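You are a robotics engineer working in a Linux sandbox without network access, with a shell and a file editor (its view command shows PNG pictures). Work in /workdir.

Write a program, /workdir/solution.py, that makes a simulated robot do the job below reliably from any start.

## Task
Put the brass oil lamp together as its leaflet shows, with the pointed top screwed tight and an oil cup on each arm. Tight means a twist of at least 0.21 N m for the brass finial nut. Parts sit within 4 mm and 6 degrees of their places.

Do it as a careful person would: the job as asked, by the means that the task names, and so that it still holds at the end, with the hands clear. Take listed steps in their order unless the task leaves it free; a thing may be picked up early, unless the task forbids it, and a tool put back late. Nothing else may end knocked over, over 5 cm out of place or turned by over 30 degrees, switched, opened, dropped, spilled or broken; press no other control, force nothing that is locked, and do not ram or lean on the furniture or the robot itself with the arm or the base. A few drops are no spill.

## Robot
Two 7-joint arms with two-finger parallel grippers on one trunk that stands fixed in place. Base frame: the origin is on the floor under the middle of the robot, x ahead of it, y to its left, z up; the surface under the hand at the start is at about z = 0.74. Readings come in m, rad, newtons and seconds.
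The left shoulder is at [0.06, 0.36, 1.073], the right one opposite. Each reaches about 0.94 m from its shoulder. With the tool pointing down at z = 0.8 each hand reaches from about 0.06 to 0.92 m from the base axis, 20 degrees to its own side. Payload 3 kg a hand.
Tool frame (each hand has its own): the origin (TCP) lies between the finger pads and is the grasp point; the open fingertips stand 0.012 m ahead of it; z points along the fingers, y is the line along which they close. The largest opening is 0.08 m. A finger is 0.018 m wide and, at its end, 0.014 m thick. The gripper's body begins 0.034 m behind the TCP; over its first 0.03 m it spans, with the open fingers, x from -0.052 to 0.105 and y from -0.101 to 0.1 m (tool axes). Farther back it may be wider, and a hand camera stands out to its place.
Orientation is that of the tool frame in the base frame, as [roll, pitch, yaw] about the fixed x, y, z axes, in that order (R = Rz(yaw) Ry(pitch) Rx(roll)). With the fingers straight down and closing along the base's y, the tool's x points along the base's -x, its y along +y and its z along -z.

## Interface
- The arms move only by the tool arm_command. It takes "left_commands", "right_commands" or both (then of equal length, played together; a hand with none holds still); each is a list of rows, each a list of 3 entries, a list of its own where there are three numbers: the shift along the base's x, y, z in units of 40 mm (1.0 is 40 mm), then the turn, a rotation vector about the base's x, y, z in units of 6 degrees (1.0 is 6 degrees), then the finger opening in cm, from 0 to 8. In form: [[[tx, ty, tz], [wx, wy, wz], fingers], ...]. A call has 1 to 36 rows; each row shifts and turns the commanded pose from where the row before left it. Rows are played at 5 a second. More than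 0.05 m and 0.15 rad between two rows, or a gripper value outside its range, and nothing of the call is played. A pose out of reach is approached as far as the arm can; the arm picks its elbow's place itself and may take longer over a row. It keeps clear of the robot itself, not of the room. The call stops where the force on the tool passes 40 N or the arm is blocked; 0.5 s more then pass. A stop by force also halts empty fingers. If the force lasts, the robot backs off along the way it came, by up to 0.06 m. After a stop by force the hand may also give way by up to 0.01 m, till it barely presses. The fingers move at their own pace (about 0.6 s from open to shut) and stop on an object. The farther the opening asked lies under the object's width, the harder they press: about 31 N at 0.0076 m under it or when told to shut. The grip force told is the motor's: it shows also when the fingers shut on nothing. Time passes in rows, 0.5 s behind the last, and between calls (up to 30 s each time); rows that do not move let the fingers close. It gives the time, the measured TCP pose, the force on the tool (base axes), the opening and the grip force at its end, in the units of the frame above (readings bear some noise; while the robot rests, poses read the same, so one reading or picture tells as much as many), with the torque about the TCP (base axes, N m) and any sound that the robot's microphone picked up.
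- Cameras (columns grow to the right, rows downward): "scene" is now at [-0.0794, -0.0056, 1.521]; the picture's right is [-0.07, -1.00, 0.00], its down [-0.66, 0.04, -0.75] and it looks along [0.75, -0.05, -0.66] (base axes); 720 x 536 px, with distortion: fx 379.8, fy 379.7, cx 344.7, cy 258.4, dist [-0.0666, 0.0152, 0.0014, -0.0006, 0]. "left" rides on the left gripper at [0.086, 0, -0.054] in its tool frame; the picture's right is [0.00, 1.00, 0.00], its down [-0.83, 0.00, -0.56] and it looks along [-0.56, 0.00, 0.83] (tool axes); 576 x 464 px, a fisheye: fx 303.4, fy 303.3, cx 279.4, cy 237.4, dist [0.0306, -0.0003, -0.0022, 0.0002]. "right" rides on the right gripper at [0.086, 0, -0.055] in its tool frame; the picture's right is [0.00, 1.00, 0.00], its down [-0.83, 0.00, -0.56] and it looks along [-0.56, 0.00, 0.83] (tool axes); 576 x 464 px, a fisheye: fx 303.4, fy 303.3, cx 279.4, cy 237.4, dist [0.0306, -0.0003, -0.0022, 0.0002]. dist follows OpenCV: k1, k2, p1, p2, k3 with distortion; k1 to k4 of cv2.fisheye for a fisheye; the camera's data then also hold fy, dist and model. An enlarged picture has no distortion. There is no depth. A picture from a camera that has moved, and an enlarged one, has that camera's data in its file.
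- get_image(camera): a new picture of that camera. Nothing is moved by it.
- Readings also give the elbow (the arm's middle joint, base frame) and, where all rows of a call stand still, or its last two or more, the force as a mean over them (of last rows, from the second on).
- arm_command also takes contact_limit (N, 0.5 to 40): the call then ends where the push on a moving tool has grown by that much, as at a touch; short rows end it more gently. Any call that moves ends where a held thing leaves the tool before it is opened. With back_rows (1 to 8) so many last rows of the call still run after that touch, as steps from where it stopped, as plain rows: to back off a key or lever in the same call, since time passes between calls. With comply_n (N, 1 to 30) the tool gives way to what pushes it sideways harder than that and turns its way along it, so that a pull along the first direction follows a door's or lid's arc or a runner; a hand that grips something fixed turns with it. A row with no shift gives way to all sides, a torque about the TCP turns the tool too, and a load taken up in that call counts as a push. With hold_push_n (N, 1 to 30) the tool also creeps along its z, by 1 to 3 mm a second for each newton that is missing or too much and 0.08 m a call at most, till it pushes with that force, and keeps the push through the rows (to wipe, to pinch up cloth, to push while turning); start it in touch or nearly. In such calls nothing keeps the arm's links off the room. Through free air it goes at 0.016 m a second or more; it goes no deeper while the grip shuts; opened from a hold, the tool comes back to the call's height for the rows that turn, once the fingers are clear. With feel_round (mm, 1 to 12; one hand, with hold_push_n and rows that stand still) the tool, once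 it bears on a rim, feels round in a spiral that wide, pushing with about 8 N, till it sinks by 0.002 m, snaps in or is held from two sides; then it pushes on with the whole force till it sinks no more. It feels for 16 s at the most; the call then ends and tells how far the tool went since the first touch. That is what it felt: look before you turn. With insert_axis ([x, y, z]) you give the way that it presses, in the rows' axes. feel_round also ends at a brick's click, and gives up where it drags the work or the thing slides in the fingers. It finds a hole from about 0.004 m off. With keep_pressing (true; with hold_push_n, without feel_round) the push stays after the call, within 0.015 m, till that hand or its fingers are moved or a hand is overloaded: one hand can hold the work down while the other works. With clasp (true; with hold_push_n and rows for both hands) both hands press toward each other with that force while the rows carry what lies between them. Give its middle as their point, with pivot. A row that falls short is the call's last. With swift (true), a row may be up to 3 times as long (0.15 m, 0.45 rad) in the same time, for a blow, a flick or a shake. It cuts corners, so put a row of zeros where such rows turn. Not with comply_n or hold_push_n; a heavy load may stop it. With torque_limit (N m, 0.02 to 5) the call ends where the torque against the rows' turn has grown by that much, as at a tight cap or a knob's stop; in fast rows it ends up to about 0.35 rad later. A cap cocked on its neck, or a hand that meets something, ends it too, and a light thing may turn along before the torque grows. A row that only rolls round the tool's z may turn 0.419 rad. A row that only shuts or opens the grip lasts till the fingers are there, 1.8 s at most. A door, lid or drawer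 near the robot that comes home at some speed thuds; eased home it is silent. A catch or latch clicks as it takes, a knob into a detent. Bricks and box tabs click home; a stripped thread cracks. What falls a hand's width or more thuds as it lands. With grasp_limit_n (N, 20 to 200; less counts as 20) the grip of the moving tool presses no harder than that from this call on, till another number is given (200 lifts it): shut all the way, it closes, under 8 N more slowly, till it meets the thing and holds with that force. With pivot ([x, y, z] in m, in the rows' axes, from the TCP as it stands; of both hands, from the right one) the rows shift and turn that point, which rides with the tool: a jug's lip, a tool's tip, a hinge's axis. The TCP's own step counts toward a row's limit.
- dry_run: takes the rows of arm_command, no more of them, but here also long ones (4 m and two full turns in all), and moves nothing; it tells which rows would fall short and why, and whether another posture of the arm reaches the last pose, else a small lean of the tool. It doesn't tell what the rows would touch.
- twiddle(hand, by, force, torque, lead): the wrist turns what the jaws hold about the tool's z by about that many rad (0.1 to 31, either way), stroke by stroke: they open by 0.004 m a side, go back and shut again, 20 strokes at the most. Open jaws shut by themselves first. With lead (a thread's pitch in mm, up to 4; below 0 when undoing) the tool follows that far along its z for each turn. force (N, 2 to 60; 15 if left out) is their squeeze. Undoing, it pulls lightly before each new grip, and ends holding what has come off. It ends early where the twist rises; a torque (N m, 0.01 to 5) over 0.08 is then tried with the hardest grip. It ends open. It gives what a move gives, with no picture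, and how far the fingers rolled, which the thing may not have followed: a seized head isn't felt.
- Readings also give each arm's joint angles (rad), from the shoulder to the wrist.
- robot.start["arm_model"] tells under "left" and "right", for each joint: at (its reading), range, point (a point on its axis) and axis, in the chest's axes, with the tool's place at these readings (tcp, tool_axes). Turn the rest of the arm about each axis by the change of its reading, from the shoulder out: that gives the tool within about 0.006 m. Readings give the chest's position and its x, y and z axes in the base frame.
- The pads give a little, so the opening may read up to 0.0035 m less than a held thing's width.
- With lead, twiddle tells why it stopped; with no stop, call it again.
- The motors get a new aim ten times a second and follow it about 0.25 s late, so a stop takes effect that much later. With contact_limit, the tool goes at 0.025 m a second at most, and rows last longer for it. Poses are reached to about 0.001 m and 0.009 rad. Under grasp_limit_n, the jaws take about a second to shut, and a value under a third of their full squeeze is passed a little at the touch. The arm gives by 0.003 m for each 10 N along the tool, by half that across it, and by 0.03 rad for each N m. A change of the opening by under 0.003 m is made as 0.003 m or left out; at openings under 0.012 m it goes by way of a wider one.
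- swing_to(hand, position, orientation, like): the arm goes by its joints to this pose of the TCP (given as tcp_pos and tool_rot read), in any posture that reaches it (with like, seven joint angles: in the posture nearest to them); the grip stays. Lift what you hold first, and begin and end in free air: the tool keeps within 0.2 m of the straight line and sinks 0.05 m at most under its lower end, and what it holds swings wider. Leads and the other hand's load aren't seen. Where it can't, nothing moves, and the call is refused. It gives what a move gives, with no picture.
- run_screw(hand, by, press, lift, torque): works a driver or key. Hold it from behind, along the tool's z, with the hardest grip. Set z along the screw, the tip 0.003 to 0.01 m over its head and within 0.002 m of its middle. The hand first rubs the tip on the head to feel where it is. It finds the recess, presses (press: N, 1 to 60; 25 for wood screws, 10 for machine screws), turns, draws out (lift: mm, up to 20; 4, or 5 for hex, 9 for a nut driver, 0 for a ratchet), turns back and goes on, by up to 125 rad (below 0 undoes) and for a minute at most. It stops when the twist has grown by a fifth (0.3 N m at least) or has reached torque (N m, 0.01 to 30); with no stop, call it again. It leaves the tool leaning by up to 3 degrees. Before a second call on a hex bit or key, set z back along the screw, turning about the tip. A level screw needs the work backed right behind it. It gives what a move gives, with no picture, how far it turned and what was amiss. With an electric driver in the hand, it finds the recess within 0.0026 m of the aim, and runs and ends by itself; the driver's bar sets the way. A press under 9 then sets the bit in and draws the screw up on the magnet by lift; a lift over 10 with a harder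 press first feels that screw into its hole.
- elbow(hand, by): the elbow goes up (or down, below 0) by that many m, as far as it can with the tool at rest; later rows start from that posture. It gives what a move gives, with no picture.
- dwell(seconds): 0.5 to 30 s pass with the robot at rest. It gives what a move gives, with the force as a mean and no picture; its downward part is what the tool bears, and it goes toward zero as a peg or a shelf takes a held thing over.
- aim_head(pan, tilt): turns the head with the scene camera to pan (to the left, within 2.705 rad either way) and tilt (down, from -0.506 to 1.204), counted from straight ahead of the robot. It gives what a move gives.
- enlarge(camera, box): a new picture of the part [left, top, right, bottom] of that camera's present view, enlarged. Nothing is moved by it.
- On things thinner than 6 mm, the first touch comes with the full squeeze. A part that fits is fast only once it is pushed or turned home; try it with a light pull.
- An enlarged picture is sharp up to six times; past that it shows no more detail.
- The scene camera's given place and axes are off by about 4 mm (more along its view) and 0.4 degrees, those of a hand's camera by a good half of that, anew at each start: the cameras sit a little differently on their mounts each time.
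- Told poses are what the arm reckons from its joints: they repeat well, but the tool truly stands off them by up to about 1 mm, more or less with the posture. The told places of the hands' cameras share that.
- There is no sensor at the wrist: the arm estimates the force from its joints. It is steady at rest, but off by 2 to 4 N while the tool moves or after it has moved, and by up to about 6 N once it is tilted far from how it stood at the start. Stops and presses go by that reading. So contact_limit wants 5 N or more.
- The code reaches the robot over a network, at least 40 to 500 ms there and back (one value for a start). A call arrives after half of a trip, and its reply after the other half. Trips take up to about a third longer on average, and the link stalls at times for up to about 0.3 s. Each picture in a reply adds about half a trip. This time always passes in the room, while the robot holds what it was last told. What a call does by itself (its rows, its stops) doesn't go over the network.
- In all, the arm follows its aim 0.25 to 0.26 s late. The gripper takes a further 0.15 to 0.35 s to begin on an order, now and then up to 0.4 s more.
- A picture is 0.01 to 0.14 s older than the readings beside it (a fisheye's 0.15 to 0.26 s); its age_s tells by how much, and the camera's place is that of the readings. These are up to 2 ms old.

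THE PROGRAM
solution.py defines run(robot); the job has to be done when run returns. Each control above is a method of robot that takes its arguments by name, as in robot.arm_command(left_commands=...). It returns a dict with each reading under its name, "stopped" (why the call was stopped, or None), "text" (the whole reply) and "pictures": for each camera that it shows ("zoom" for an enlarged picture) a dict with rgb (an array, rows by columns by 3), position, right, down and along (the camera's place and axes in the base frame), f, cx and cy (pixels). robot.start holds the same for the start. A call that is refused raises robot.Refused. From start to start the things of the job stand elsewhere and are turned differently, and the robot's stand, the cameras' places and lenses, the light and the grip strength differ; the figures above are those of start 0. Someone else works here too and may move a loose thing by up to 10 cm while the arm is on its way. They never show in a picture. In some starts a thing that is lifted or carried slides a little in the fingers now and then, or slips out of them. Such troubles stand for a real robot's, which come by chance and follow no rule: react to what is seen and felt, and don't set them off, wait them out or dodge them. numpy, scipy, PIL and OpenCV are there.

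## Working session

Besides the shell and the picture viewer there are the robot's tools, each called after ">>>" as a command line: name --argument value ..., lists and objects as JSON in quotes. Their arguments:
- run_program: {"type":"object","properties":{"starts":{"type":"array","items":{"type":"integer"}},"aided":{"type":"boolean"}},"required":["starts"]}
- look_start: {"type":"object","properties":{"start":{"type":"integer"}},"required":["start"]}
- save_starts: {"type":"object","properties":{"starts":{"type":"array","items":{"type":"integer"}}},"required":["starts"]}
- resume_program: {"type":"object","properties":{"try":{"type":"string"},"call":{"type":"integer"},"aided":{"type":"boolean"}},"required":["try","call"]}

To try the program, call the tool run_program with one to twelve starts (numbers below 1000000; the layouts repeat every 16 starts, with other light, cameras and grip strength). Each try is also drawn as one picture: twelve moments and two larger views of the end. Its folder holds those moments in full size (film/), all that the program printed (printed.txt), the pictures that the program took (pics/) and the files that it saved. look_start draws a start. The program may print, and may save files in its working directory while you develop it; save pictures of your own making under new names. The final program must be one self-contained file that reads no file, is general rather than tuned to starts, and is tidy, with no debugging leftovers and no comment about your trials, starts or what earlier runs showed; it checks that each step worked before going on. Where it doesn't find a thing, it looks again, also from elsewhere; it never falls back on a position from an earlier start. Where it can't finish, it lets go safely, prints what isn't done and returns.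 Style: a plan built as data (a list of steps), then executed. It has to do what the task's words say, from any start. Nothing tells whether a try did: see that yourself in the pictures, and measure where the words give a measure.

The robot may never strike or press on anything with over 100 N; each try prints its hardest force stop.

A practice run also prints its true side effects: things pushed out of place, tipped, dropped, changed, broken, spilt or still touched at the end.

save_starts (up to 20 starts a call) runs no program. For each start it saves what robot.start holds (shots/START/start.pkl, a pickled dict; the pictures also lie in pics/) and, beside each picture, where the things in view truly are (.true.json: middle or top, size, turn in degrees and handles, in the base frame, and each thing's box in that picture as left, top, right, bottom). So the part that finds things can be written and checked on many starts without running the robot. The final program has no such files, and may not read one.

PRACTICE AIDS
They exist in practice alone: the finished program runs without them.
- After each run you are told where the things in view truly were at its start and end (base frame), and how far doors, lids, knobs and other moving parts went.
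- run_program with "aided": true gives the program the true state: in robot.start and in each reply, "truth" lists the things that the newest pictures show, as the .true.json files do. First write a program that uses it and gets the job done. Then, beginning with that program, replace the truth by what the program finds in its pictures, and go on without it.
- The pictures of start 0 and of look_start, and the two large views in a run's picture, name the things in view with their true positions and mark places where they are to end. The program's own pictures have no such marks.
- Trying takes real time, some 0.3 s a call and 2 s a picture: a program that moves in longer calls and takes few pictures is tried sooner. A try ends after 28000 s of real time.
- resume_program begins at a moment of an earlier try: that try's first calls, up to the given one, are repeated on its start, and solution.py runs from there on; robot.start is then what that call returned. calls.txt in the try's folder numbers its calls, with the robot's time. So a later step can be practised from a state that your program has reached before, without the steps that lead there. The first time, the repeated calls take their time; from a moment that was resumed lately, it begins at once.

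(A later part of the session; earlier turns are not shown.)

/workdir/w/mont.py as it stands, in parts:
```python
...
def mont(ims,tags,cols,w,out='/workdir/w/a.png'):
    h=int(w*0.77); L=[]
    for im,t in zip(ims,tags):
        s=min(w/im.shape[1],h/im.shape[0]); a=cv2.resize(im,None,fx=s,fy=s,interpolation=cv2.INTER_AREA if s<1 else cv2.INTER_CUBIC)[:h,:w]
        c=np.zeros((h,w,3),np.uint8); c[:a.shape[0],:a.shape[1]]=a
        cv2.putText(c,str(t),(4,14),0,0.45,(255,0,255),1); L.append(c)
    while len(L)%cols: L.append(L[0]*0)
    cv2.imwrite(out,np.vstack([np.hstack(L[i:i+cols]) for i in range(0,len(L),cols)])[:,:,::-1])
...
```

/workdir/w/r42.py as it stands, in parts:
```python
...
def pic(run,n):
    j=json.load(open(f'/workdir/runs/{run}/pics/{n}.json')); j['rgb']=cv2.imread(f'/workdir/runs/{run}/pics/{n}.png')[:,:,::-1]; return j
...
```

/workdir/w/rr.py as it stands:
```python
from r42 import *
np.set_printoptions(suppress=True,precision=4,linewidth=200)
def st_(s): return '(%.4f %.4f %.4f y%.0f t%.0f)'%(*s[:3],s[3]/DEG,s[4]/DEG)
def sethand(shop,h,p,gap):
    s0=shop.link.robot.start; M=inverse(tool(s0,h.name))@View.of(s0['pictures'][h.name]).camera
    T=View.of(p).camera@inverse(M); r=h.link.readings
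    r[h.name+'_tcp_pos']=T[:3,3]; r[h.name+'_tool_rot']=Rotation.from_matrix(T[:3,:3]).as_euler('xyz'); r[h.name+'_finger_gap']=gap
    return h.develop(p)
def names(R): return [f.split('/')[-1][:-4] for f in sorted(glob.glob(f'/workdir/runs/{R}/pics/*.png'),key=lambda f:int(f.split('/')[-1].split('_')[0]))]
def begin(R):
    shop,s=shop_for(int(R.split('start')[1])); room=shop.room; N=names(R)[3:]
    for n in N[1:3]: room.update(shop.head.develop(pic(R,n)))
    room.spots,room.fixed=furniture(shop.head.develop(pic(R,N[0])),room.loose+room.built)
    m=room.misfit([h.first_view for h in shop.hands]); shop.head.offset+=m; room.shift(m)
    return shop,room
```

```bash
cd /workdir/w; cat src/50_hand.py src/60_room.py
```

```text
# ------------------------------------------------------------------ the robot

BRISK, GENTLE, FEELING, CREEPING = 0.036, 0.012, 0.0045, 0.0025     # metres a row
LONGEST_TURN = 0.145                                                # radians a row


class Link:
    """The robot's controls and its latest readings."""

    def __init__(self, robot):
        self.robot, self.readings = robot, dict(robot.start)

    def __call__(self, control, **arguments):
        try:
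            reply = getattr(self.robot, control)(**arguments)
        except self.robot.Refused as refusal:
            raise Setback(f"{control} was refused: {refusal}") from refusal
        self.readings.update(reply)
        return reply


class Camera:
    """One of the robot's cameras; its colour cast is learnt from the table."""

    def __init__(self, link, name):
        self.link, self.name = link, name
        self.colour = View.of(link.robot.start["pictures"][name]).table_colour()

    def develop(self, picture):
        view = View.of(picture)
        if self.colour is None:
            self.colour = view.table_colour()
        return view.balance(90 * TABLE_COLOUR if self.colour is None else self.colour)

    def look(self):
        return self.develop(self.link("get_image", camera=self.name)["pictures"][self.name])


class Head(Camera):
    def __init__(self, link):
        super().__init__(link, "scene")
        self.offset = np.zeros(3)       # what makes it agree with the hands' cameras

    def develop(self, picture):
        view = super().develop(picture)
        view.camera = shifted(view.camera, self.offset)
        return view

    def overview(self):
        self.link("aim_head", pan=-0.05, tilt=0.78)
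        return self.look()

    def close_up(self, overview, points):
        pixels = np.clip(overview.project(points), 0, overview.size - 1)
        box = [int(bound) for bound in (*pixels.min(0), *pixels.max(0))]
        return self.develop(self.link("enlarge", camera=self.name, box=box)["pictures"]["zoom"])


class Hand(Arm, Camera):
    """An arm with its gripper and camera."""

    def __init__(self, link, side):
        start = link.robot.start
        Arm.__init__(self, start["arm_model"][side],
                     frame(start["chest position"], rot(rotvec(np.transpose(start["chest axes"])))))
        Camera.__init__(self, link, side)
        self.opening = 0.08
        self.held = None                # the part in the fingers, posed in the tool frame
        self.mount = mount_error(View.of(start["pictures"][side]), self.tool, self.gap)
        self.first_view = self.develop(start["pictures"][side])
        self.berth = np.array([0.36, -0.56 * self.inward, 1.08, -30 * DEG * self.inward, 0])

    def reading(self, name):
        return np.asarray(self.link.readings[f"{self.name}_{name}"])

    @property
    def tool(self):
        return frame(self.reading("tcp_pos"),
                     Rotation.from_euler("xyz", self.reading("tool_rot")).as_matrix())

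    @property
    def stance(self):
        return self.stance_of(self.tool)

    @property
    def gap(self):
        return float(self.reading("finger_gap"))

    @property
    def load(self):
        return self.held.shape if self.held else Shape([])

    def develop(self, picture):
        view = super().develop(picture)
        view.camera = shifted(view.camera, self.tool[:3, :3] @ self.mount)
        view.cover = hand_shape(self.gap).placed(self.tool)
        return view

    def play(self, shifts, turns, **options):
        """Send rows to the arm; returns why it stopped, or None."""
        rows, stopped = [], None
        for shift, turn in zip(shifts, turns):
            parts = 1 + int(length(turn) / LONGEST_TURN)
            rows += parts * [[(shift / parts / 0.04).tolist(), (turn / parts / (6 * DEG)).tolist(),
                              float(100 * self.opening)]]
        while rows and not stopped:
            stopped = self.link("arm_command", **{f"{self.name}_commands": rows[:36]},
                                **options)["stopped"]
            rows = rows[36:]
            if self.held and (self.gap < 3 * MM or "left the tool" in (stopped or "")):
                lost, self.held = self.held, None
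                raise Setback(f"the {lost.kind.name} slipped out of the fingers")
        return stopped

    def rest(self, rows=3):
        self.play(np.zeros((rows, 3)), np.zeros((rows, 3)))

    def shut(self):
        self.opening = 0.0
        self.rest()

    def open(self, opening):
        self.held, self.opening = None, min(opening, 0.08)
        self.rest(2)

    def follow(self, stances, pace, **limits):
        """Go through stances in straight lines; returns why the arm stopped, or None."""
        path = subdivide(self.unwound(np.array([self.stance, *stances])), pace, min(pace, GENTLE))
        if len(path) > 2 and pace >= GENTLE:
            path = np.vstack([path[0], path[:2].T @ [0.7, 0.3], path[1:-1],
                              path[-2:].T @ [0.3, 0.7], path[-1]])
        poses = tool_at(np.vstack([path, path[-1]]))
        poses[0] = self.tool
        return self.play(np.diff(poses[:, :3, 3], axis=0),
                         rotvec(poses[1:, :3, :3] @ poses[:-1, :3, :3].swapaxes(1, 2)), **limits)

    def short_of(self, stance):
        return length(self.stance[:3] - stance[:3])

    def move(self, *stances, pace=GENTLE, slop=5 * MM):
        """Go through stances in free air, and see that the hand arrives."""
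        stopped = self.follow(stances, pace)
        if not stopped and slop / 3 < self.short_of(stances[-1]) < 0.03:
            stopped = self.follow(stances[-1:], FEELING)
        if stopped:
            raise Setback(f"the {self.name} arm was stopped: {stopped}")
        if self.short_of(stances[-1]) > slop:
            raise FallenShort(f"the {self.name} hand fell short of its place")

    def feel(self, *stances, force=10, pace=FEELING):
        """Move slowly; returns whether the move ended at a touch."""
        return bool(self.follow(stances, pace, contact_limit=force))

    @property
    def drift(self):
        """How far each joint has drifted from its angle in the usual posture."""
        return np.abs(self.reading("joint angles") - self.solve(self.stance[None])[0][0])

    @property
    def wrist_over(self):
        """Whether the wrist has turned over on passing its straight position."""
        joints = self.reading("joint angles")
        return joints[WRIST] < 0 and abs(joints[FOREARM]) > 80 * DEG

    def swing(self, stance):
        """Go by the joints to the usual posture for a stance; returns whether the robot found a way."""
        tool = tool_at(stance)
        with suppress(Setback):
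            self.link("swing_to", hand=self.name, position=tool[:3, 3].tolist(),
                      orientation=Rotation.from_matrix(tool[:3, :3]).as_euler("xyz").tolist(),
                      like=self.solve(stance[None])[0][0].tolist())
            return True
        return False

    def unwind(self, room, tilt):
        """Swing up into the usual posture; returns False if no such swing keeps clear of things."""
        shape, start, obstacles = hand_shape(self.gap) + self.load, self.stance, room.obstacles()
        places = start[:3] + grid([0.04 if tilt else 0.12, 0.2], [0, -0.1, 0.1], [0, -0.1])[:, ::-1]
        yaws = [[start[3]], [(start[3] + self.bearing(start)) / 2]]
        goals = stances_at(places, yaws, tilt).reshape(-1, 5)
        for goal in goals[np.isfinite(self.posture(goals)[0])]:
            joints = np.linspace(self.reading("joint angles"), self.solve(goal[None])[0][0], 13)
            tools = self.forward(joints)[0]
            space = np.min([shape.distance(carry(inverse(tools), obstacles.data)).min(1),
                            carry(tools, shape.surface)[..., 2].min(1) - TABLE_Z,
                            np.min(obstacles.query(self.links(joints))[0] - self.LINK_RADII, 1)], 0)
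            wanted = np.minimum(0.035, space[0] + np.arange(-1, 12) * 3 * MM)
            if np.all(space > wanted) and self.swing(goal):
                return True
        return False

    def raise_elbow(self):
        """Bring a sagging elbow back up to where the arm's model has it."""
        usual = self.forward(self.solve(self.stance[None])[0])[1][0, 3]
        drift = usual - self.reading("elbow")
        if length(drift) > 0.04 and drift[2] > 4 * MM:
            self.link("elbow", hand=self.name, by=float(drift[2]) + 0.01)

    def way_out(self, stance, obstacles):
        """A few short steps from a stance toward free air and an easier posture."""
        way, options = [stance], grid([0, -1, 1], [0, -1, 1], [0, 1], [0], [0, -1, 1])
        for _ in range(4):
            steps = way[-1] + np.c_[0.02 * unit(options[:, :3]), 6 * DEG * options[:, 3:]]
            strain, space = self.assess(steps, obstacles, max(self.gap, self.opening), self.load)
            costs = strain + np.abs(steps[:, 4]) + 0.02 * length(options) - space / MM
            way.append(steps[np.argmin(costs)])
        return way

    def routes(self, leaving, arriving, clear_z):
        """Ways that join two pieces of a path: straight, or by two stances raised and drawn in."""
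        start, goal = leaving[-1], arriving[0]
        ways = [np.vstack([leaving, arriving])]
        for top, draw_in in grid([max(start[2], goal[2]), clear_z, clear_z + 0.06],
                                 [0, 0.06, 0.16] + [-0.06] * bool(self.held)):
            for first_z, early, late, last_z in ((top, 0, 0, top), (start[2], 0, 0.4, top),
                                                 (top, 0.4, 0, goal[2]), (start[2], 0, 0, top),
                                                 (start[2], 0.3, 0.55, top)):
                vias = np.array([at_height(start + early * (goal - start), max(first_z, start[2])),
                                 at_height(goal + late * (start - goal), max(last_z, goal[2]))])
                vias = moved(vias, draw_in * unit((self.shoulder - vias[:, :3]) * [1, 1, 0]))
                ways.append(np.vstack([leaving, vias, arriving]))
        return ways

    def free_way(self, goal, room):
        """A short way to a stance that keeps clear of everything."""
        obstacles, clear_z = room.obstacles(), room.top + (0.085 if self.held else 0.06)
        start, goal = self.stance, self.unwound(goal)

        def effort(way):
            steps = subdivide(way, 0.02, 0.02)
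            by_the_lamp = room.near_lamp(steps) & (steps[:, 2] < clear_z - 0.02)
            hazard = room.brink(steps) @ (steps[:, 2] - TABLE_Z) if self.held else 0
            return length(np.diff(way[:, :3], axis=0)).sum() + 0.015 * by_the_lamp.sum() + 0.3 * hazard

        def candidates():
            yield from sorted(self.routes([start], [goal], clear_z), key=effort)
            leaving, arriving = self.way_out(start, obstacles), self.way_out(goal, obstacles)[::-1]
            yield from sorted(self.routes(leaving, arriving, clear_z), key=effort)

        best, best_room = None, -0.012
        for way in candidates():
            steps = subdivide(way, 0.02, 0.02)
            strain, space = self.assess(steps, obstacles, max(self.gap, self.opening), self.load)
            along = np.arange(len(steps)) * 4 * MM
            wanted = np.minimum(0.025, np.minimum(space[0] + along, space[-1] + along[::-1]))
            if np.isfinite(strain[2:-1]).all() and np.min(space - wanted) > best_room:
                best, best_room = way, np.min(space - wanted)
                if best_room > -4 * MM:
                    break
        if best is None:
            raise Setback(f"the {self.name} hand has no free way")
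        return best[1:]

    def travel(self, goal, room):
        """Go to a stance, unwinding the arm where its wrist turns over or a joint comes to its end."""
        def set_out():
            self.move(*self.free_way(goal, room), pace=BRISK, slop=0.012)
            self.raise_elbow()

        self.raise_elbow()
        if self.wrist_over:
            self.unwind(room, tilt=0)
        try:
            set_out()
        except FallenShort:
            self.unwind(room, tilt=0)
            set_out()
        if self.wrist_over and self.drift[FOREARM] > 35 * DEG and self.unwind(room, tilt=goal[4]):
            set_out()

    def see_load(self, view):
        """Measure how the held part sits in the fingers; a change needs clear evidence."""
        kind, pose, tool = self.held.kind, self.tool @ self.held.pose, self.tool
        grip, axis = carry(tool, PAD), pose[:3, 2]
        forward = unit(np.cross(tool[:3, 1], axis))
        axes = frame(grip, np.c_[forward, np.cross(axis, forward), axis])

        def fitted(lean, slide, spin, slack):
            turn = about(tool[:3, 1], lean * DEG) @ about(axis, spin * DEG)
            guess = shifted(turned(pose, turn, grip), slide * MM * unit(tool[:3, 2] - Z))
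            slack = (*slack, 10 * (kind.symmetry > 0))
            return Thing(kind, *fit(view, kind, guess, slack, axes=axes, reach=3 * MM, creases=0.5))

        def merit(thing):
            lean = length(between(axis, thing.pose[:3, 2]))
            slide = length(thing.middle - carry(pose, kind.middle))
            return thing.support - 0.025 * np.sqrt(lean / DEG) - 0.005 * slide / MM

        best = fitted(0, 0, 0, (0.4, 1, 1, 0.13, 0.4))
        for lean, slide, spin in grid([0, -10, 10, -22, 22], [0, 5, 10, -4, 15],
                                      [0, -12, 12] if kind.symmetry else [0]):
            best = max(best, fitted(lean, slide, spin, (4, 1.5, 4, 3, 8)), key=merit)
            if best.support > (0.52 if kind.symmetry else 0.66):
                break
        if best.support < 0.3:
            raise Setback(f"the {kind.name} is not in the fingers as it should be")
        self.held = Thing(kind, inverse(tool) @ best.pose, best.support)


# ------------------------------------------------------------------ what is known of the room

STACK = [FOOT, COLLAR, DISH, VASE, BEAD, BRACKET, REEL, FINIAL]
SEATS = {kind: frame(Z * sum(below.height for below in STACK[:level]))
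         for level, kind in enumerate(STACK)}
SOCKETS = SEATS[BRACKET] @ SPOKES @ frame([ARM_LENGTH, 0, MM])
THREAD_LENGTH = 7 * MM      # how far above its seat the finial rests before it is screwed


class Lamp:
    """The lamp as far as it is built. Its pose turns with the bracket."""

    def __init__(self, pose):
        self.pose, self.stack, self.cups = pose, [FOOT], set()
        self.goal = self.place              # where it is to be drawn to
        self.stand = np.full(3, np.inf)     # where it has been stood for the bracket
        self.finial_rise, self.tight = THREAD_LENGTH, False

    @property
    def place(self):
        return self.pose[:3, 3]

    @property
    def tip(self):
        return self.place + Z * ROD.height

    @property
    def armed(self):
        return BRACKET in self.stack

    @property
    def settled(self):
        return length(self.place - self.stand) < 0.025

    def part(self, kind):
        return Thing(kind, shifted(self.pose @ SEATS[kind], Z * self.finial_rise * (kind is FINIAL)))

    def cup(self, socket):
        return Thing(CUP, self.pose @ SOCKETS[socket])

    @property
    def things(self):
        return [self.part(kind) for kind in self.stack] + [self.cup(socket) for socket in self.cups]

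    def sight(self, view, reach=0.13, cover=Shape([])):
        """Correct the lamp's pose by a picture; returns whether the lamp was found in it."""
        shape = combined(self.things).placed(inverse(self.pose))

        def fitted(pose, yaws):
            return max((fit(view, shape, pose @ frame(axes=about(Z, yaw * DEG)),
                            (5, 5, 0, 0, 0, 8 * self.armed), cover) for yaw in yaws),
                       key=lambda match: match[1])

        pose, support = fitted(self.pose, [0])
        if support < 0.42:
            base = combined(self.things[:STACK.index(BRACKET)]).placed(inverse(self.pose))
            found, _ = slide_into_place(view, materials(view)["brass"], base, self.pose, reach)
            yaws = range(0, 360 if 0 < len(self.cups) < 5 else 72, 12) if self.armed else [0]
            elsewhere = fitted(found, yaws)
            if elsewhere[1] > support + 0.03:
                pose, support = elsewhere
        if support > 0.35:
            self.pose = pose
        return support > 0.35

    def evidence(self, view, thing):
        """How clearly a picture shows a part sitting in its place on the lamp, from 0 to 1."""
        cover = combined(other for other in self.things if length(other.middle - thing.middle) > 0.01)
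        pose, support = max((fit(view, thing.kind, thing.pose @ frame(axes=about(Z, yaw * DEG)),
                                 (3, 3, 2, 0, 0, 8 * (thing.kind.symmetry > 0)), cover, reach=4 * MM)
                             for yaw in (range(0, 72, 12) if thing.kind.symmetry else [0])),
                            key=lambda match: match[1])
        return support if abs(pose[2, 3] - thing.pose[2, 3]) < 3.5 * MM else 0.0

    def review(self, view):
        """Bring the list of fitted parts in line with a picture of the whole lamp."""
        for kind in STACK[len(self.stack):len(self.stack) + 1]:
            if self.evidence(view, self.part(kind)) > 0.5:
                self.stack.append(kind)
        if self.stack[-1] is FINIAL and not self.tight:
            if self.evidence(view, self.part(FINIAL)) < 0.3:
                self.finial_rise = THREAD_LENGTH - self.finial_rise
            if self.evidence(view, self.part(FINIAL)) < 0.3:
                self.stack, self.finial_rise = self.stack[:-1], THREAD_LENGTH
        for socket in range(len(SOCKETS) * self.tight):
            evidence = self.evidence(view, self.cup(socket))
            if evidence > 0.5:
                self.cups.add(socket)
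            elif evidence < 0.25:
                self.cups.discard(socket)


class Room:
    """The lamp, the loose parts and the furniture, as they were last seen."""

    def __init__(self):
        self.lamp, self.loose = None, []
        self.mishaps = []           # stances at which a grasp has failed
        self.spots, self.fixed = np.zeros((0, 3)), np.zeros((0, 3))

    @property
    def built(self):
        return self.lamp.things if self.lamp else []

    @property
    def top(self):
        return combined(self.built).surface[:, 2].max(initial=TABLE_Z + ROD.height)

    def near_lamp(self, points):
        return length(points[..., :2] - (self.lamp.place[:2] if self.lamp else np.inf)) < 0.2

    def by_the_rail(self, thing):
        return thing.shape.distance(self.fixed).min(initial=1) < 0.03

    def obstacles(self, without=None, lamp=True, keep=None):
        """Points on everything, less one loose part, less the lamp, or only those a test keeps."""
        things = [thing for thing in self.loose if thing is not without] + self.built * lamp
        points = np.vstack([self.fixed, combined(things).surface])
        return cKDTree(points if keep is None else points[keep(points)])

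    def brink(self, points):
        """From 0 to 1 and more: how likely a thing dropped at these points is to leave the table."""
        edges = ConvexHull(self.spots[:, :2]).equations
        return np.maximum(1 + np.max(points[..., :2] @ edges[:, :2].T + edges[:, 2], -1) / 0.18, 0)

    def elbow_room(self, points, **selection):
        """How far places on the table are from the nearest obstacle or the table's edge."""
        around = grid(np.arange(0.2, 1.25, 0.0125), np.arange(-0.75, 0.75, 0.0125))
        off_limits = around[cKDTree(self.spots[:, :2]).query(around)[0] > 0.01]
        blocked = np.vstack([off_limits, self.obstacles(**selection).data[:, :2]])
        return cKDTree(blocked).query(points[..., :2])[0]

    def update(self, view, area=within_work_area, wanted=None):
        """Take note of the parts that a picture shows, and forget those that are gone from it."""
        found, masks = detect(view, self.built, area, wanted), materials(view)

        def replaced(old):
            return any(length(new.middle - old.middle) < 0.028 for new in found)

        def gone(old):
            return sample(masks["table"], view.project(old.shape.surface)[None]).mean() > 0.8

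        for old in self.loose:
            if area(old.middle) and not replaced(old):
                again = find_again(view, masks, old)
                if old.kind is wanted and not (again and again.as_laid_out):
                    cover = combined(self.built + found)
                    rests = wanted.rests + wanted.propped
                    again = pick_out(view, masks, wanted, rests, old.middle, cover) or again
                if again and not replaced(again):
                    found.append(again)
                elif view.shows(view.project(old.middle)):
                    old.support /= 2
        feet = [thing for thing in found if thing.kind is FOOT]
        if feet and not self.lamp:
            self.lamp = Lamp(max(feet, key=lambda foot: foot.support).pose)
        found = [thing for thing in found if thing.kind is not FOOT]
        self.loose = found + [old for old in self.loose if not replaced(old) and not gone(old)]
        return found

    def misfit(self, views):
        """The shift that makes the known parts agree with nearer pictures of them."""
        shifts = [np.zeros(3)]
        for view in views:
            masks = materials(view)
            for thing in self.loose + self.built:
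                seen = length(thing.middle - view.eye) < 0.55 and find_again(view, masks, thing)
                if seen:
                    shifts.append((seen.middle - thing.middle) * [1, 1, 0])
        return np.median(shifts, 0)

    def shift(self, by):
        self.spots, self.fixed = self.spots + by, self.fixed + by
        for thing in self.loose + [self.lamp] * bool(self.lamp):
            thing.pose = shifted(thing.pose, by)
```

```bash
cd /workdir/w; cat src/40_arm.py; sed -n 1,140p src/20_shapes.py
```

```text
# ------------------------------------------------------------------ stances and the arm's model
#
# A stance is (x, y, z, yaw, tilt): the point midway between the pads, with the fingers closing
# along a level line. Tilted, they point toward yaw and the camera hangs under the hand.

PAD = Z * 3 * MM
UPPER_ARM, FOREARM, WRIST = 2, 4, 5     # the joints that roll the first two and bend the third


def stances_at(point, yaw, tilt):
    point = np.asarray(point, float)
    return np.stack(np.broadcast_arrays(point[..., 0], point[..., 1], point[..., 2], yaw, tilt), -1)


def tool_at(stance):
    axes = about(Z, stance[..., 3]) @ about(Y, -stance[..., 4]) @ np.diag([-1, 1, -1])
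    return frame(stance[..., :3] - axes @ PAD, axes)


def moved(stance, by):
    return stances_at(stance[..., :3] + by, stance[..., 3], stance[..., 4])


def at_height(stance, z):
    return moved(stance, np.asarray(z - stance[..., 2])[..., None] * Z)


def backed_off(stance, distance=0.065):
    return moved(stance, -distance * tool_at(stance)[..., :3, 2])


def tip_depth(tilt):
    """How far the fingertips' lowest corners lie below the pads' middle."""
    return 9 * MM * (np.cos(tilt) + np.abs(np.sin(tilt)))


def bringing(tool_point, target, yaw, tilt):
    """The stances that bring a point of the tool frame to a target."""
    stance = stances_at(target, yaw, tilt)
    return moved(stance, tool_at(stance)[..., :3, :3] @ (PAD - tool_point))


def upright_tilt(held):
    """The tilt at which a part with this pose in the tool frame stands upright."""
    return np.arctan2(-held[..., 0, 2], -held[..., 2, 2])


def subdivide(path, pace, descent):
    """A path's stances in steps of at most pace, and of at most descent downward."""
    steps = [path[:1]]
    for start, leg in zip(path, np.diff(path, axis=0)):
        count = np.ceil(max(length(leg[:3]) / pace, -leg[2] / descent, length(leg[3:]) / (3.3 * pace)))
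        steps.append(start + np.outer(np.arange(1, count + 1) / max(count, 1), leg))
    return np.vstack(steps)


class Arm:
    """The kinematics of one arm, in the base frame."""

    LINK_RADII = np.array([0.06, 0.055, 0.06, 0.06, 0.07, 0.08, 0.05, 0.05, 0.05])

    def __init__(self, model, chest):
        self.home, self.limits = np.array(model["at"]), np.array(model["range"])
        self.points, self.axes = carry(chest, model["point"]), model["axis"] @ chest[:3, :3].T
        self.home_tool = chest @ frame(model["tcp"], rot(rotvec(np.transpose(model["tool_axes"]))))
        self.shoulder, elbow, wrist = self.points[[1, 3, 5]]
        self.span = length(elbow - self.shoulder) + length(wrist - elbow)
        self.stretched = self.home[3] - length(between(elbow - self.shoulder, wrist - elbow))
        self.inward = -np.sign(self.shoulder[1])
        self.mid_yaw = (np.arctan2(-self.home_tool[0, 1], self.home_tool[1, 1])
                        - self.bearing(self.home_tool[:3, 3])
                        + self.axes[6, 2] * (self.limits[6].mean() - self.home[6]))

    def bearing(self, point):
        return np.arctan2(point[..., 1] - self.shoulder[1], point[..., 0] - self.shoulder[0])

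    def distance(self, point):
        return length(point[..., :2] - self.shoulder[:2])

    def winding(self, stance):
        """How far the hand is turned from the middle of its range."""
        return wrap(stance[..., 3] - self.bearing(stance) - self.mid_yaw)

    def unwound(self, stance):
        """The same stance, with its yaw counted as the wrist has to turn for it."""
        yaw = self.bearing(stance) + self.mid_yaw + self.winding(stance)
        return stances_at(stance, yaw, stance[..., 4])

    def stance_of(self, tool):
        return self.unwound(stances_at(carry(tool, PAD), np.arctan2(-tool[0, 1], tool[1, 1]),
                                       np.arctan2(-tool[2, 0], -tool[2, 2])))

    def forward(self, joints):
        """The tool's poses, and the points and axes of the joints, for rows of joint angles."""
        pose, points, axes = frame(np.zeros((len(joints), 3))), [], []
        for point, axis, angle in zip(self.points, self.axes, (joints - self.home).T):
            points.append(carry(pose, point))
            axes.append(pose[:, :3, :3] @ axis)
            turn = about(axis, angle)
            pose = pose @ frame(point - turn @ point, turn)
        return pose @ self.home_tool, np.stack(points, 1), np.stack(axes, 1)

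    def solve(self, stances):
        """Joint angles with the elbow up for each stance, and whether they reach it."""
        start, stances = self.stance_of(self.home_tool), self.unwound(stances)
        joints = np.tile(self.home, (len(stances), 1))
        for turn in range(1, 29):
            if turn <= 12:
                goal = tool_at(start + (stances - start) * turn / 12)
            tool, points, axes = self.forward(joints)
            error = np.c_[goal[:, :3, 3] - tool[:, :3, 3],
                          0.15 * np.cross(tool[:, :3, :3], goal[:, :3, :3], axis=1).sum(2)]
            slopes = np.dstack([np.cross(axes, tool[:, None, :3, 3] - points), 0.3 * axes])
            wish = -joints * [0, 0, 0.4, 0, 0, 0, 0] * (turn < 20)
            rest = error - np.einsum("njk,nj->nk", slopes, wish)
            step = wish + (slopes @ np.linalg.solve(slopes.swapaxes(1, 2) @ slopes + 3e-4 * np.eye(6),
                                                    rest[..., None]))[..., 0]
            step /= np.maximum(1, np.abs(step).max(1, keepdims=True) / 0.4)
            joints = np.clip(joints + step, *self.limits.T)
            joints[:, 3] = np.maximum(joints[:, 3], self.stretched + 0.08)
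        return joints, length(error) < 0.7 * MM

    def links(self, joints):
        """The centres of the spheres that stand for the arm's links, the wrist's first."""
        tool, points, axes = self.forward(joints)
        elbow, wrist = points[:, 3], points[:, 5]
        return np.stack([wrist, wrist + 0.075 * self.inward * axes[:, 5]]
                        + [wrist + (elbow - wrist) * share for share in (0.2, 0.45, 0.7, 1)]
                        + [carry(tool, Z * z) for z in (-0.14, -0.2, -0.26)], 1)

    def posture(self, stances):
        """How strained the arm is at each stance (infinite out of reach), and its links' spheres."""
        joints, reached = self.solve(stances)
        spheres, leeway = self.links(joints), np.abs(joints[..., None] - self.limits).min(2)
        strain = (2 * np.sum(ramp(leeway, 0.4, 0) ** 2, 1) + ramp(np.abs(joints[:, FOREARM]), 0.3, 1.5)
                  + 3 * ramp(length(spheres[:, 0] - self.shoulder), self.span - 0.04, self.span) ** 2
                  + 0.3 * (joints[:, 6] - self.limits[6].mean() / 2) ** 2)
        reached &= (leeway.min(1) > 0.04) & (np.abs(self.winding(stances)) < 174 * DEG)
        return np.where(reached, strain, np.inf), spheres

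    def assess(self, stances, obstacles, gap, load=Shape([])):
        """For stances in any array shape: the strain, and the room left round arm, hand and load."""
        flat, hand = stances.reshape(-1, 5), hand_shape(gap)
        strain, spheres = self.posture(flat)
        tools, carried = tool_at(flat), load.surface
        room = np.minimum(obstacles.query(spheres)[0], spheres[..., 2] - TABLE_Z) - self.LINK_RADII
        room = np.minimum(room.min(1) - 0.01, 0.04)
        for index in np.flatnonzero(np.isfinite(strain) & (room > 0)):
            near = obstacles.data[obstacles.query_ball_point(carry(tools[index], Z * -0.06), 0.15)]
            room[index] = hand.distance(carry(inverse(tools[index]), near)).min(initial=room[index])
            beside_load = obstacles.query(carry(tools[index], carried), distance_upper_bound=0.04)[0]
            room[index] = beside_load.min(initial=room[index])
        heights = carry(tools, hand.surface)[..., 2] - TABLE_Z
        needed = np.where(hand.surface[:, 2] > -0.03, 1.5 * MM, 5 * MM)
        strain[np.any(heights < needed, 1)] = np.inf
        return strain.reshape(stances.shape[:-1]), room.reshape(stances.shape[:-1])

    def cost(self, stances, obstacles, gap, load=Shape([])):
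        """How awkward each stance is; infinite where it is out of reach or too tight."""
        strain, room = self.assess(np.asarray(stances), obstacles, gap, load)
        return np.where(room > 5 * MM, strain + 6 * ramp(room, 0.03, 0) ** 2, np.inf)

# ------------------------------------------------------------------ the lamp's parts

def spun(flat, angle):
    """(radius, height) pairs swung about the z axis by angles."""
    r, z, angle = np.broadcast_arrays(flat[..., 0], flat[..., 1], angle)
    return np.stack([r * np.cos(angle), r * np.sin(angle), z], -1)


def ring(radius, spacing):
    return np.linspace(0, 2 * np.pi, int(2 * np.pi * radius / spacing), endpoint=False)


def spread(vector, spacing, offset=0.5):
    """Evenly spaced fractions of a vector."""
    count = max(1, round(length(vector) / spacing))
    return np.outer((np.arange(count) + offset) / count, vector)


class Turned:
    """A solid of revolution; its outline runs (radius, height) in mm, outward, up and back."""

    CELL, MARGIN = 0.25 * MM, 20 * MM

    def __init__(self, outline, metal="brass"):
        self.outline, self.metal = np.array(outline, float) * MM, metal
        self.radius, self.height = self.outline.max(0)
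        self.sides = np.roll(self.outline, -1, 0) - self.outline
        self.normals = unit(self.sides[:, ::-1] * [1, -1])
        self.surface = self._skin(6 * MM, 0)[:, :3]
        self.skin = self._skin(max(1.5 * MM, self.radius / 14), 0.5)
        self.corner = np.array([0, self.outline[:, 1].min() - self.MARGIN])
        columns, rows = ((self.outline.max(0) + self.MARGIN - self.corner) / self.CELL).astype(int)
        filled = np.zeros((rows, columns), np.uint8)
        cv2.fillPoly(filled, [np.int32(np.round((self.outline - self.corner) / self.CELL))], 1)
        self.field = self.CELL * (cv2.distanceTransform(1 - filled, cv2.DIST_L2, 5)
                                  - cv2.distanceTransform(filled, cv2.DIST_L2, 5) + filled)

    def _skin(self, spacing, offset):
        """Rows of point and normal, all over the surface."""
        return np.vstack([np.c_[spun(flat, ring(flat[0], spacing)), spun(normal, ring(flat[0], spacing))]
                          for start, side, normal in zip(self.outline, self.sides, self.normals)
                          for flat in start + spread(side, spacing, offset)])

    def distance(self, points):
        """The distance of points from the surface, negative inside."""
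        column = np.hypot(points[..., 0], points[..., 1]) / self.CELL + 0.5
        row = (points[..., 2] - self.corner[1]) / self.CELL + 0.5
        inner_row = np.clip(row, 0, self.field.shape[0] - 1)
        inner_column = np.minimum(column, self.field.shape[1] - 1)
        beyond = np.hypot(row - inner_row, column - inner_column) * self.CELL
        return self.field[inner_row.astype(int), inner_column.astype(int)] + beyond

    def blocks(self, points, eye):
        """Whether the solid stands between each point and the eye."""
        start, way = points[:, None], (eye - points)[:, None]
        outward, upward = self.normals.T
        level = np.sum(self.normals * self.outline, 1) - upward * start[..., 2]
        climb = upward * way[..., 2]
        a = outward ** 2 * np.sum(way[..., :2] ** 2, -1) - climb ** 2 + 1e-18
        b = outward ** 2 * np.sum(start[..., :2] * way[..., :2], -1) + level * climb
        c = outward ** 2 * np.sum(start[..., :2] ** 2, -1) - level ** 2
        share = (np.sqrt(np.maximum(b * b - a * c, 0)) * [[[1]], [[-1]]] - b) / a
        hit = start + share[..., None] * way
        flat = np.stack([length(hit[..., :2]), hit[..., 2]], -1) - self.outline
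        on_side = length(flat) + length(flat - self.sides) < length(self.sides) + 1e-7
        return np.any(on_side & (share > 0) & (share < 1), (0, 2))

    def edges(self, eye, spacing):
        """Rows of point, tangent, normal and 1 on a contour (0 on a crease) as seen from eye."""
        reach, bearing = np.hypot(eye[0], eye[1]), np.arctan2(eye[1], eye[0])
        rows = []
        for start, side, before, after in zip(self.outline, self.sides,
                                              np.roll(self.normals, 1, 0), self.normals):
            (r, z), angle = start, ring(start[0], spacing)
            sight = np.c_[reach * np.cos(angle - bearing) - r, np.full(len(angle), eye[2] - z)]
            first, second = sight @ before > 0, sight @ after > 0
            contour = (first != second) & (before[0] * after[1] > before[1] * after[0])
            keep = contour | (first & second & (before @ after < np.cos(40 * DEG)))
            rows.append(np.c_[spun(start, angle), spun(X, angle + np.pi / 2),
                              spun(unit(before + after), angle), contour][keep])
            grazing = after[0] * r - after[1] * (eye[2] - z)
            if abs(grazing) < after[0] * reach:
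                line = start + spread(side, spacing)
                half = np.full(len(line), np.arccos(grazing / (after[0] * reach)))
                for angle in (bearing - half, bearing + half):
                    rows.append(np.c_[spun(line, angle), spun(unit(side), angle),
                                      spun(after, angle), np.ones(len(line))])
        return np.vstack(rows)


class Box:
    """A box about the origin; its half sizes are given in mm."""

    def __init__(self, *half):
        self.half = np.array(half) * MM
        self.surface = grid(*[(-1, 1)] * 3) * self.half

    def distance(self, points):
        over = np.abs(points) - self.half
        return length(np.maximum(over, 0)) + np.minimum(over.max(-1), 0)

    def blocks(self, points, eye):
        shares = (self.half * [[[1]], [[-1]]] - points) / (eye - points + 1e-12)
        lens = 1 - 15 * MM / length(eye - points)
        return np.maximum(shares.min(0).max(1), 0) < np.minimum(shares.max(0).min(1), lens)


class Shape:
    """A rigid body made of pieces, each with its pose in the body."""

    def __init__(self, pieces):
        self.pieces = list(pieces)

    def placed(self, pose):
        return Shape((piece, pose @ at) for piece, at in self.pieces)

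    def __add__(self, other):
        return Shape(self.pieces + other.pieces)

    @property
    def surface(self):
        return np.vstack([np.zeros((0, 3))] + [carry(at, piece.surface) for piece, at in self.pieces])

    def distance(self, points):
        return np.min([piece.distance(carry(inverse(at), points)) for piece, at in self.pieces], 0)

    def blocks(self, points, eye):
        hidden = np.zeros(len(points), bool)
        for piece, at in self.pieces:
            back = inverse(at)
            hidden[~hidden] = piece.blocks(carry(back, points[~hidden]), carry(back, eye))
        return hidden


class Kind(Shape):
    """One sort of part. Upright, it is gripped with the pads' middle at grip_z mm; they then
    bear on it at bearing_z mm, where it is width mm wide."""

    def __init__(self, name, body, grip_z, width, bearing_z=None, extra=(), symmetry=0,
                 reversible=False):
```

```bash
cd /workdir/runs; ls -d 061*; cat 061_start11025/printed.txt; head -50 061_start11025/calls.txt | cut -c1-200; ls 061_start11025/pics | grep png | head -30; echo; cat 061_start11022/printed.txt
```

```text
061_start11020
061_start11021
061_start11022
061_start11023
061_start11024
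061_start11025
061_start11026
061_start11027
061_start11028
061_start11029
061_start11030
061_start11031
Next: find the lamp's foot.
Next: put the bell collar on the rod.
Setback: the bell collar slipped out of the fingers.
Next: put the bell collar on the rod.
Setback: the bell collar is nowhere to be seen.
Next: put the bell collar on the rod.
Setback: the bell collar is nowhere to be seen.
Next: put the bell collar on the rod.
Setback: the bell collar is nowhere to be seen.
Next: put the bell collar on the rod.
Setback: the bell collar is nowhere to be seen.
Next: put the bell collar on the rod.
Setback: the bell collar is nowhere to be seen.
Not done: put the bell collar on the rod; put the drip dish on the rod; put the vase stem on the rod; put the ball bead on the rod; draw the lamp within easy reach; put the bracket on the rod; put the reel stem on the rod; put the finial on the rod; screw the finial tight; put oil cup 1 on its arm; put oil cup 2 on its arm; put oil cup 3 on its arm; put oil cup 4 on its arm; put oil cup 5 on its arm; stand back and check the lamp.
1 3.9 s arm_command
2 5.0 s elbow
3 6.3 s swing_to
4 10.0 s arm_command
5 11.2 s elbow
6 12.5 s swing_to
7 13.8 s aim_head
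8 14.1 s get_image
9 14.6 s enlarge
10 19.3 s enlarge
11 31.1 s arm_command
12 33.1 s elbow
13 33.4 s get_image
14 57.9 s arm_command
15 61.4 s arm_command
16 63.3 s arm_command
17 66.0 s arm_command
18 66.3 s get_image
19 70.7 s arm_command
20 71.7 s arm_command
21 72.0 s get_image
22 76.0 s arm_command
23 77.0 s arm_command
24 77.3 s get_image
25 79.8 s arm_command
26 81.6 s arm_command
27 86.8 s arm_command
28 88.0 s elbow
29 89.5 s swing_to
30 90.8 s aim_head
31 91.1 s get_image
32 91.6 s enlarge
33 92.1 s enlarge
34 95.9 s enlarge
35 101.7 s aim_head
36 102.0 s get_image
37 102.4 s enlarge
38 102.9 s enlarge
39 108.5 s enlarge
40 118.0 s arm_command
41 118.4 s get_image
42 125.4 s arm_command
43 129.3 s arm_command
44 129.6 s get_image
45 147.5 s arm_command
46 152.3 s arm_command
47 152.6 s get_image
48 167.2 s arm_command
49 172.1 s arm_command
50 172.4 s get_image
000_left.png
000_right.png
000_scene.png
010_scene.png
011_zoom.png
012_zoom.png
017_right.png
024_right.png
028_right.png
032_right.png
041_scene.png
042_zoom.png
043_zoom.png
044_zoom.png
047_scene.png
048_zoom.png
049_zoom.png
050_zoom.png
054_left.png
058_right.png
062_left.png
066_right.png
071_left.png
076_right.png
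080_left.png
084_right.png
087_scene.png
088_zoom.png
089_zoom.png
090_zoom.png

Next: find the lamp's foot.
Next: put the bell collar on the rod.
Next: put the drip dish on the rod.
Next: put the vase stem on the rod.
Next: put the ball bead on the rod.
Next: draw the lamp within easy reach.
Next: put the bracket on the rod.
Setback: the bracket slipped out of the fingers.
Next: put the bracket on the rod.
Next: put the reel stem on the rod.
Next: put the finial on the rod.
Next: screw the finial tight.
Next: put oil cup 1 on its arm.
Next: put oil cup 2 on its arm.
Next: put oil cup 3 on its arm.
Next: put oil cup 4 on its arm.
Next: put oil cup 5 on its arm.
Setback: the fingers did not get hold of the oil cup.
Next: put oil cup 5 on its arm.
Setback: the hand finds no stance to put the cup in a socket.
Setback: the hand finds no stance to put the oil cup down.
Setback: the hand finds no stance to put the oil cup down.
Setback: the hand finds no stance to put the oil cup down.
Setback: the hand finds no stance to put the oil cup down.
Not done: put oil cup 5 on its arm; stand back and check the lamp.
```

```bash
cd /workdir/w; sed -n 140,271p src/20_shapes.py; python3 - <<'E'
from rr import *
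R='061_start11025'
N=['011_zoom','012_zoom','017_right','024_right','028_right','032_right','041_scene','044_zoom']
mont([pic(R,n)['rgb'] for n in N],N,4,480)
E
```

```text
                 reversible=False):
        super().__init__([(body, frame())] + list(extra))
        self.name, self.body, self.metal, self.height = name, body, body.metal, body.height
        self.grip_z, self.width, self.bearing_z = grip_z * MM, width * MM, (bearing_z or grip_z) * MM
        widest = body.outline[body.outline[:, 0] == body.radius, 1].mean()
        self.lying_grip_z = np.clip(widest, 13 * MM, self.height - 6 * MM)
        self.symmetry, self.reversible = symmetry, reversible
        self.radius = max(piece.radius + length(at[:2, 3]) for piece, at in self.pieces)
        self.middle = Z * self.height / 2
        self.rests = self._rests(body) if self.radius < 40 * MM else [frame()]

    @property
    def propped(self):
        """Poses between those of its rests, in which a small part may lean on something."""
        tilts = np.arange(24, 90 if self.reversible else 140, 26) * DEG
        resting = np.arccos([rest[2, 2] for rest in self.rests])
        turns = [about(Y, tilt) for tilt in tilts if np.abs(resting - tilt).min() > 12 * DEG]
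        return [frame([-(axes @ self.middle)[0], 0, -np.min(self.surface @ axes[2])], axes)
                for axes in turns if len(self.rests) > 1]

    def _rests(self, body):
        """The poses in which the part can lie on a table at the origin, upright first."""
        rows, columns = np.nonzero(body.field <= 0)
        mass_centre = np.array([0, np.average(rows, weights=columns) * body.CELL + body.corner[1]])
        hull = ConvexHull(np.vstack([body.outline, body.outline * [-1, 1]]))
        rests = [frame()]
        for ends, (across, up, offset) in zip(hull.points[hull.simplices], hull.equations):
            tilt = np.arctan2(abs(across), -up)
            span = np.sort((ends - mass_centre) @ [-up, across])
            steady = span[0] < -1.5 * MM and span[1] > 1.5 * MM
            repeated = across < -1e-6 or tilt < DEG or (self.reversible and tilt > 91 * DEG)
            if steady and not repeated:
                axes = about(Y, tilt)
                rests.append(frame([-(axes @ self.middle)[0], 0, -offset], axes))
        return rests


def bored(outline, metal="brass", countersunk=False):
    """A turned part with the bore for the rod, which is always countersunk below."""
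    top = outline[-1][1]
    mouth = [(6.2, top), (4.5, top - 1.7)] if countersunk else [(4.5, top)]
    return Turned([(4.5, 1.7), (6.2, 0)] + outline + mouth, metal)


def bracket_arms():
    """The five curved arms of the bracket and the sockets at their ends."""
    socket = Turned([(4, 0), (9, 0), (9, 12), (5.7, 12), (4, 10.3)])
    bends = np.array([(15, 0, 6), (27, 0, 6), (38, 0, 11.5), (47, 0, 6), (53, 0, 6)], float)
    arm = [(socket, frame(X * ARM_LENGTH))]
    for start, end in zip(bends, bends[1:]):
        span = length(end - start)
        arm.append((Turned([(0, 0), (3, 0), (3, span), (0, span)], "wire"),
                    frame(start * MM, rot(between(Z, end - start)))))
    return [(piece, spoke @ at) for spoke in SPOKES for piece, at in arm]


ARM_LENGTH = 62 * MM
SPOKES = frame(axes=about(Z, np.arange(5) * 72 * DEG))
THREAD_PITCH_MM = 1.25
ROD = Turned([(0, 42), (4, 42), (4, 237), (3, 238), (0, 238)], "steel")
FOOT = Kind("foot", Turned([(0, 0), (66, 0), (66, 4), (60, 6), (58, 11), (50, 16.5), (36, 22),
                            (27, 28), (22, 36), (26, 38), (26, 42), (0, 42)]),
            grip_z=215, width=8, extra=[(ROD, frame())])
COLLAR = Kind("bell collar", bored([(23, 0), (23, 4), (14.8, 11.2), (13.8, 14), (12, 26)]),
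              grip_z=27, width=27, bearing_z=15)
DISH = Kind("drip dish", bored([(14, 0), (35, 1), (52.3, 4.5), (58, 12), (56.6, 12), (49, 7.5),
                                (35, 4), (12.6, 3), (12.6, 26)]), grip_z=19, width=26)
VASE = Kind("vase stem", bored([(16, 0), (16, 3), (11, 6.7), (14.5, 10.5), (17.3, 14.8), (18.5, 20),
                                (17.6, 24.5), (14.5, 30.5), (11.7, 36), (10.3, 42), (10, 46),
                                (14, 48), (14, 50)]), grip_z=46, width=28, bearing_z=48)
BEAD = Kind("ball bead", bored([(11, 0), (16.3, 6.5), (17, 9), (17, 17), (16.3, 19.5), (11, 26)],
                               "copper", True), grip_z=15, width=34, bearing_z=13.5,
            reversible=True)
BRACKET = Kind("bracket", bored([(13, 0), (15.5, 4), (15.5, 8), (12.5, 13), (12, 24)]),
               grip_z=22, width=25, extra=bracket_arms(), symmetry=5)
REEL = Kind("reel stem", bored([(15, 0), (15, 3), (9.5, 8), (9.5, 24), (15, 29), (15, 32)],
                               "copper", True), grip_z=27, width=30, reversible=True)
FINIAL = Kind("finial", Turned([(0, 14), (4.2, 14), (4.2, 1.7), (6, 0), (11.5, 0), (14.5, 3.5),
                                (15, 17), (13, 17.5), (7, 21), (10, 25.5), (11.2, 31), (9.5, 35),
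                                (5.5, 41), (3.7, 45), (0.4, 52), (0, 52)]), grip_z=18, width=30)
CUP = Kind("oil cup", Turned([(0, 0), (2.2, 0), (3.6, 2), (3.6, 11.6), (7.5, 11.8), (16.5, 17),
                              (20.5, 21), (21, 26), (21.2, 31.5), (19.2, 31.5), (18.5, 23),
                              (16, 19), (0, 19)]), grip_z=29, width=42, bearing_z=26)
KINDS = [FOOT, COLLAR, DISH, VASE, BEAD, BRACKET, REEL, FINIAL, CUP]


def hand_shape(gap):
    """The gripper and its camera in the tool frame, with the fingers a gap apart."""
    def box(centre, half, turn=(0, 0, 0)):
        return Box(*half), frame(np.array(centre) * MM, rot(np.array(turn) * DEG))

    pieces = [box((0, 0, -47), (21, 101, 13)), box((0, 0, -80), (32, 103, 20)),
              box((-41, 0, -66.5), (11, 16, 18.5)), box((50, 0, -79), (34, 10, 7), (0, -23, 0)),
              box((89.5, 0, -61), (11, 16, 11), (0, -34, 0))]
    for side in (-1, 1):
        inner = side * gap / 2 / MM
        pieces += [box((0, inner + side * 7.25, 3), (9, 7.25, 9)),
                   box((0, inner + side * 17.2, -14.5), (10.5, 3.5, 10.5), (side * 30, 0, 0)),
                   box((0, inner + side * 19, -29), (10.5, 7, 6))]
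    return Shape(pieces)


@dataclass(eq=False)
class Thing:
    """A part somewhere in the room, and the share of its outline that was seen there."""

    kind: Kind
    pose: np.ndarray
    support: float = 1.0

    @property
    def middle(self):
        return carry(self.pose, self.kind.middle)

    @property
    def shape(self):
        return self.kind.placed(self.pose)

    @property
    def upright(self):
        return self.pose[2, 2] > np.cos(12 * DEG)

    @property
    def as_laid_out(self):
        """Whether it rests as such a part does unless it has fallen."""
        return self.upright or self.kind is FINIAL


def combined(things):
    return sum((thing.shape for thing in things), Shape([]))
```

View /workdir/w/a.png

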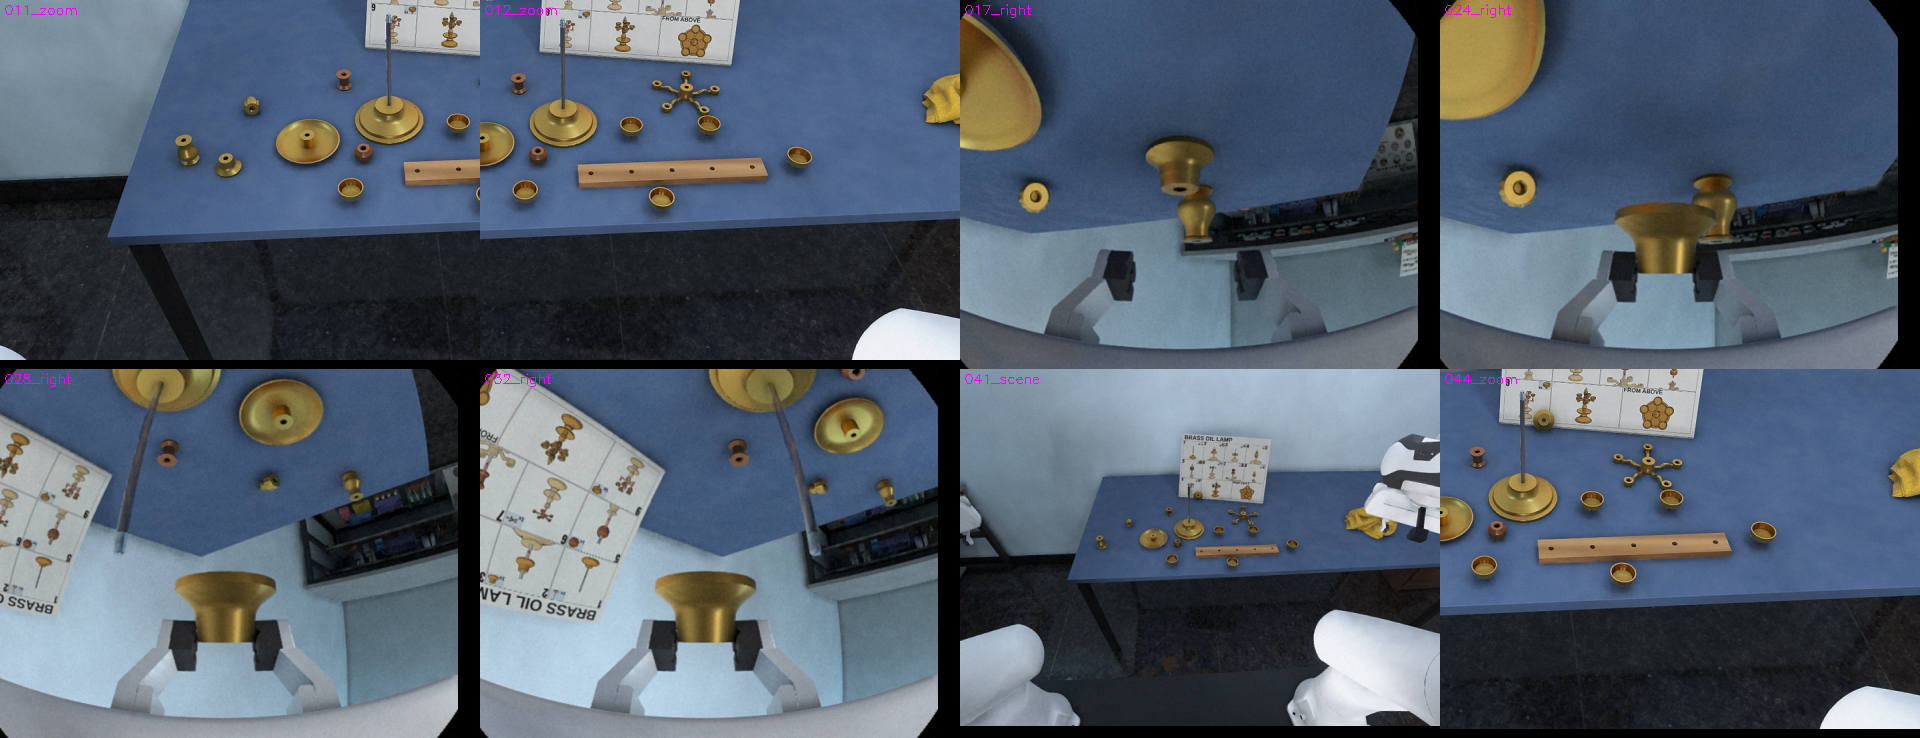

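```bash
cd /workdir/w; tail -45 ../runs/061_start11022/calls.txt | tr '\n' ';'; python3 - <<'E'
from rr import *
R='061_start11022'
N=names(R)[-12:]
mont([pic(R,n)['rgb'] for n in N],N,4,480)
E
```

```text
307 932.6 s arm_command;308 934.8 s arm_command;309 935.1 s get_image;310 939.1 s arm_command;311 942.5 s arm_command;312 944.2 s arm_command;313 946.9 s arm_command;314 947.2 s get_image;315 957.1 s arm_command;316 958.1 s arm_command;317 958.4 s get_image;318 960.9 s arm_command;319 964.3 s arm_command;320 965.9 s arm_command;321 968.5 s arm_command;322 968.8 s get_image;323 979.0 s arm_command;324 979.4 s get_image;325 982.3 s arm_command;326 985.7 s arm_command;327 987.9 s arm_command;328 989.5 s arm_command;329 993.9 s arm_command;330 995.2 s aim_head;331 995.5 s get_image;332 996.0 s enlarge;333 997.1 s enlarge;334 999.1 s enlarge;335 1007.0 s arm_command;336 1007.3 s get_image;337 1036.8 s arm_command;338 1038.1 s aim_head;339 1038.4 s get_image;340 1038.8 s enlarge;341 1040.1 s enlarge;342 1046.4 s enlarge;343 1060.1 s arm_command;344 1062.3 s arm_command;345 1063.6 s elbow;346 1063.9 s get_image;347 1093.0 s arm_command;348 1096.4 s arm_command;349 1098.7 s arm_command;350 1101.3 s arm_command;351 1101.6 s get_image;
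```

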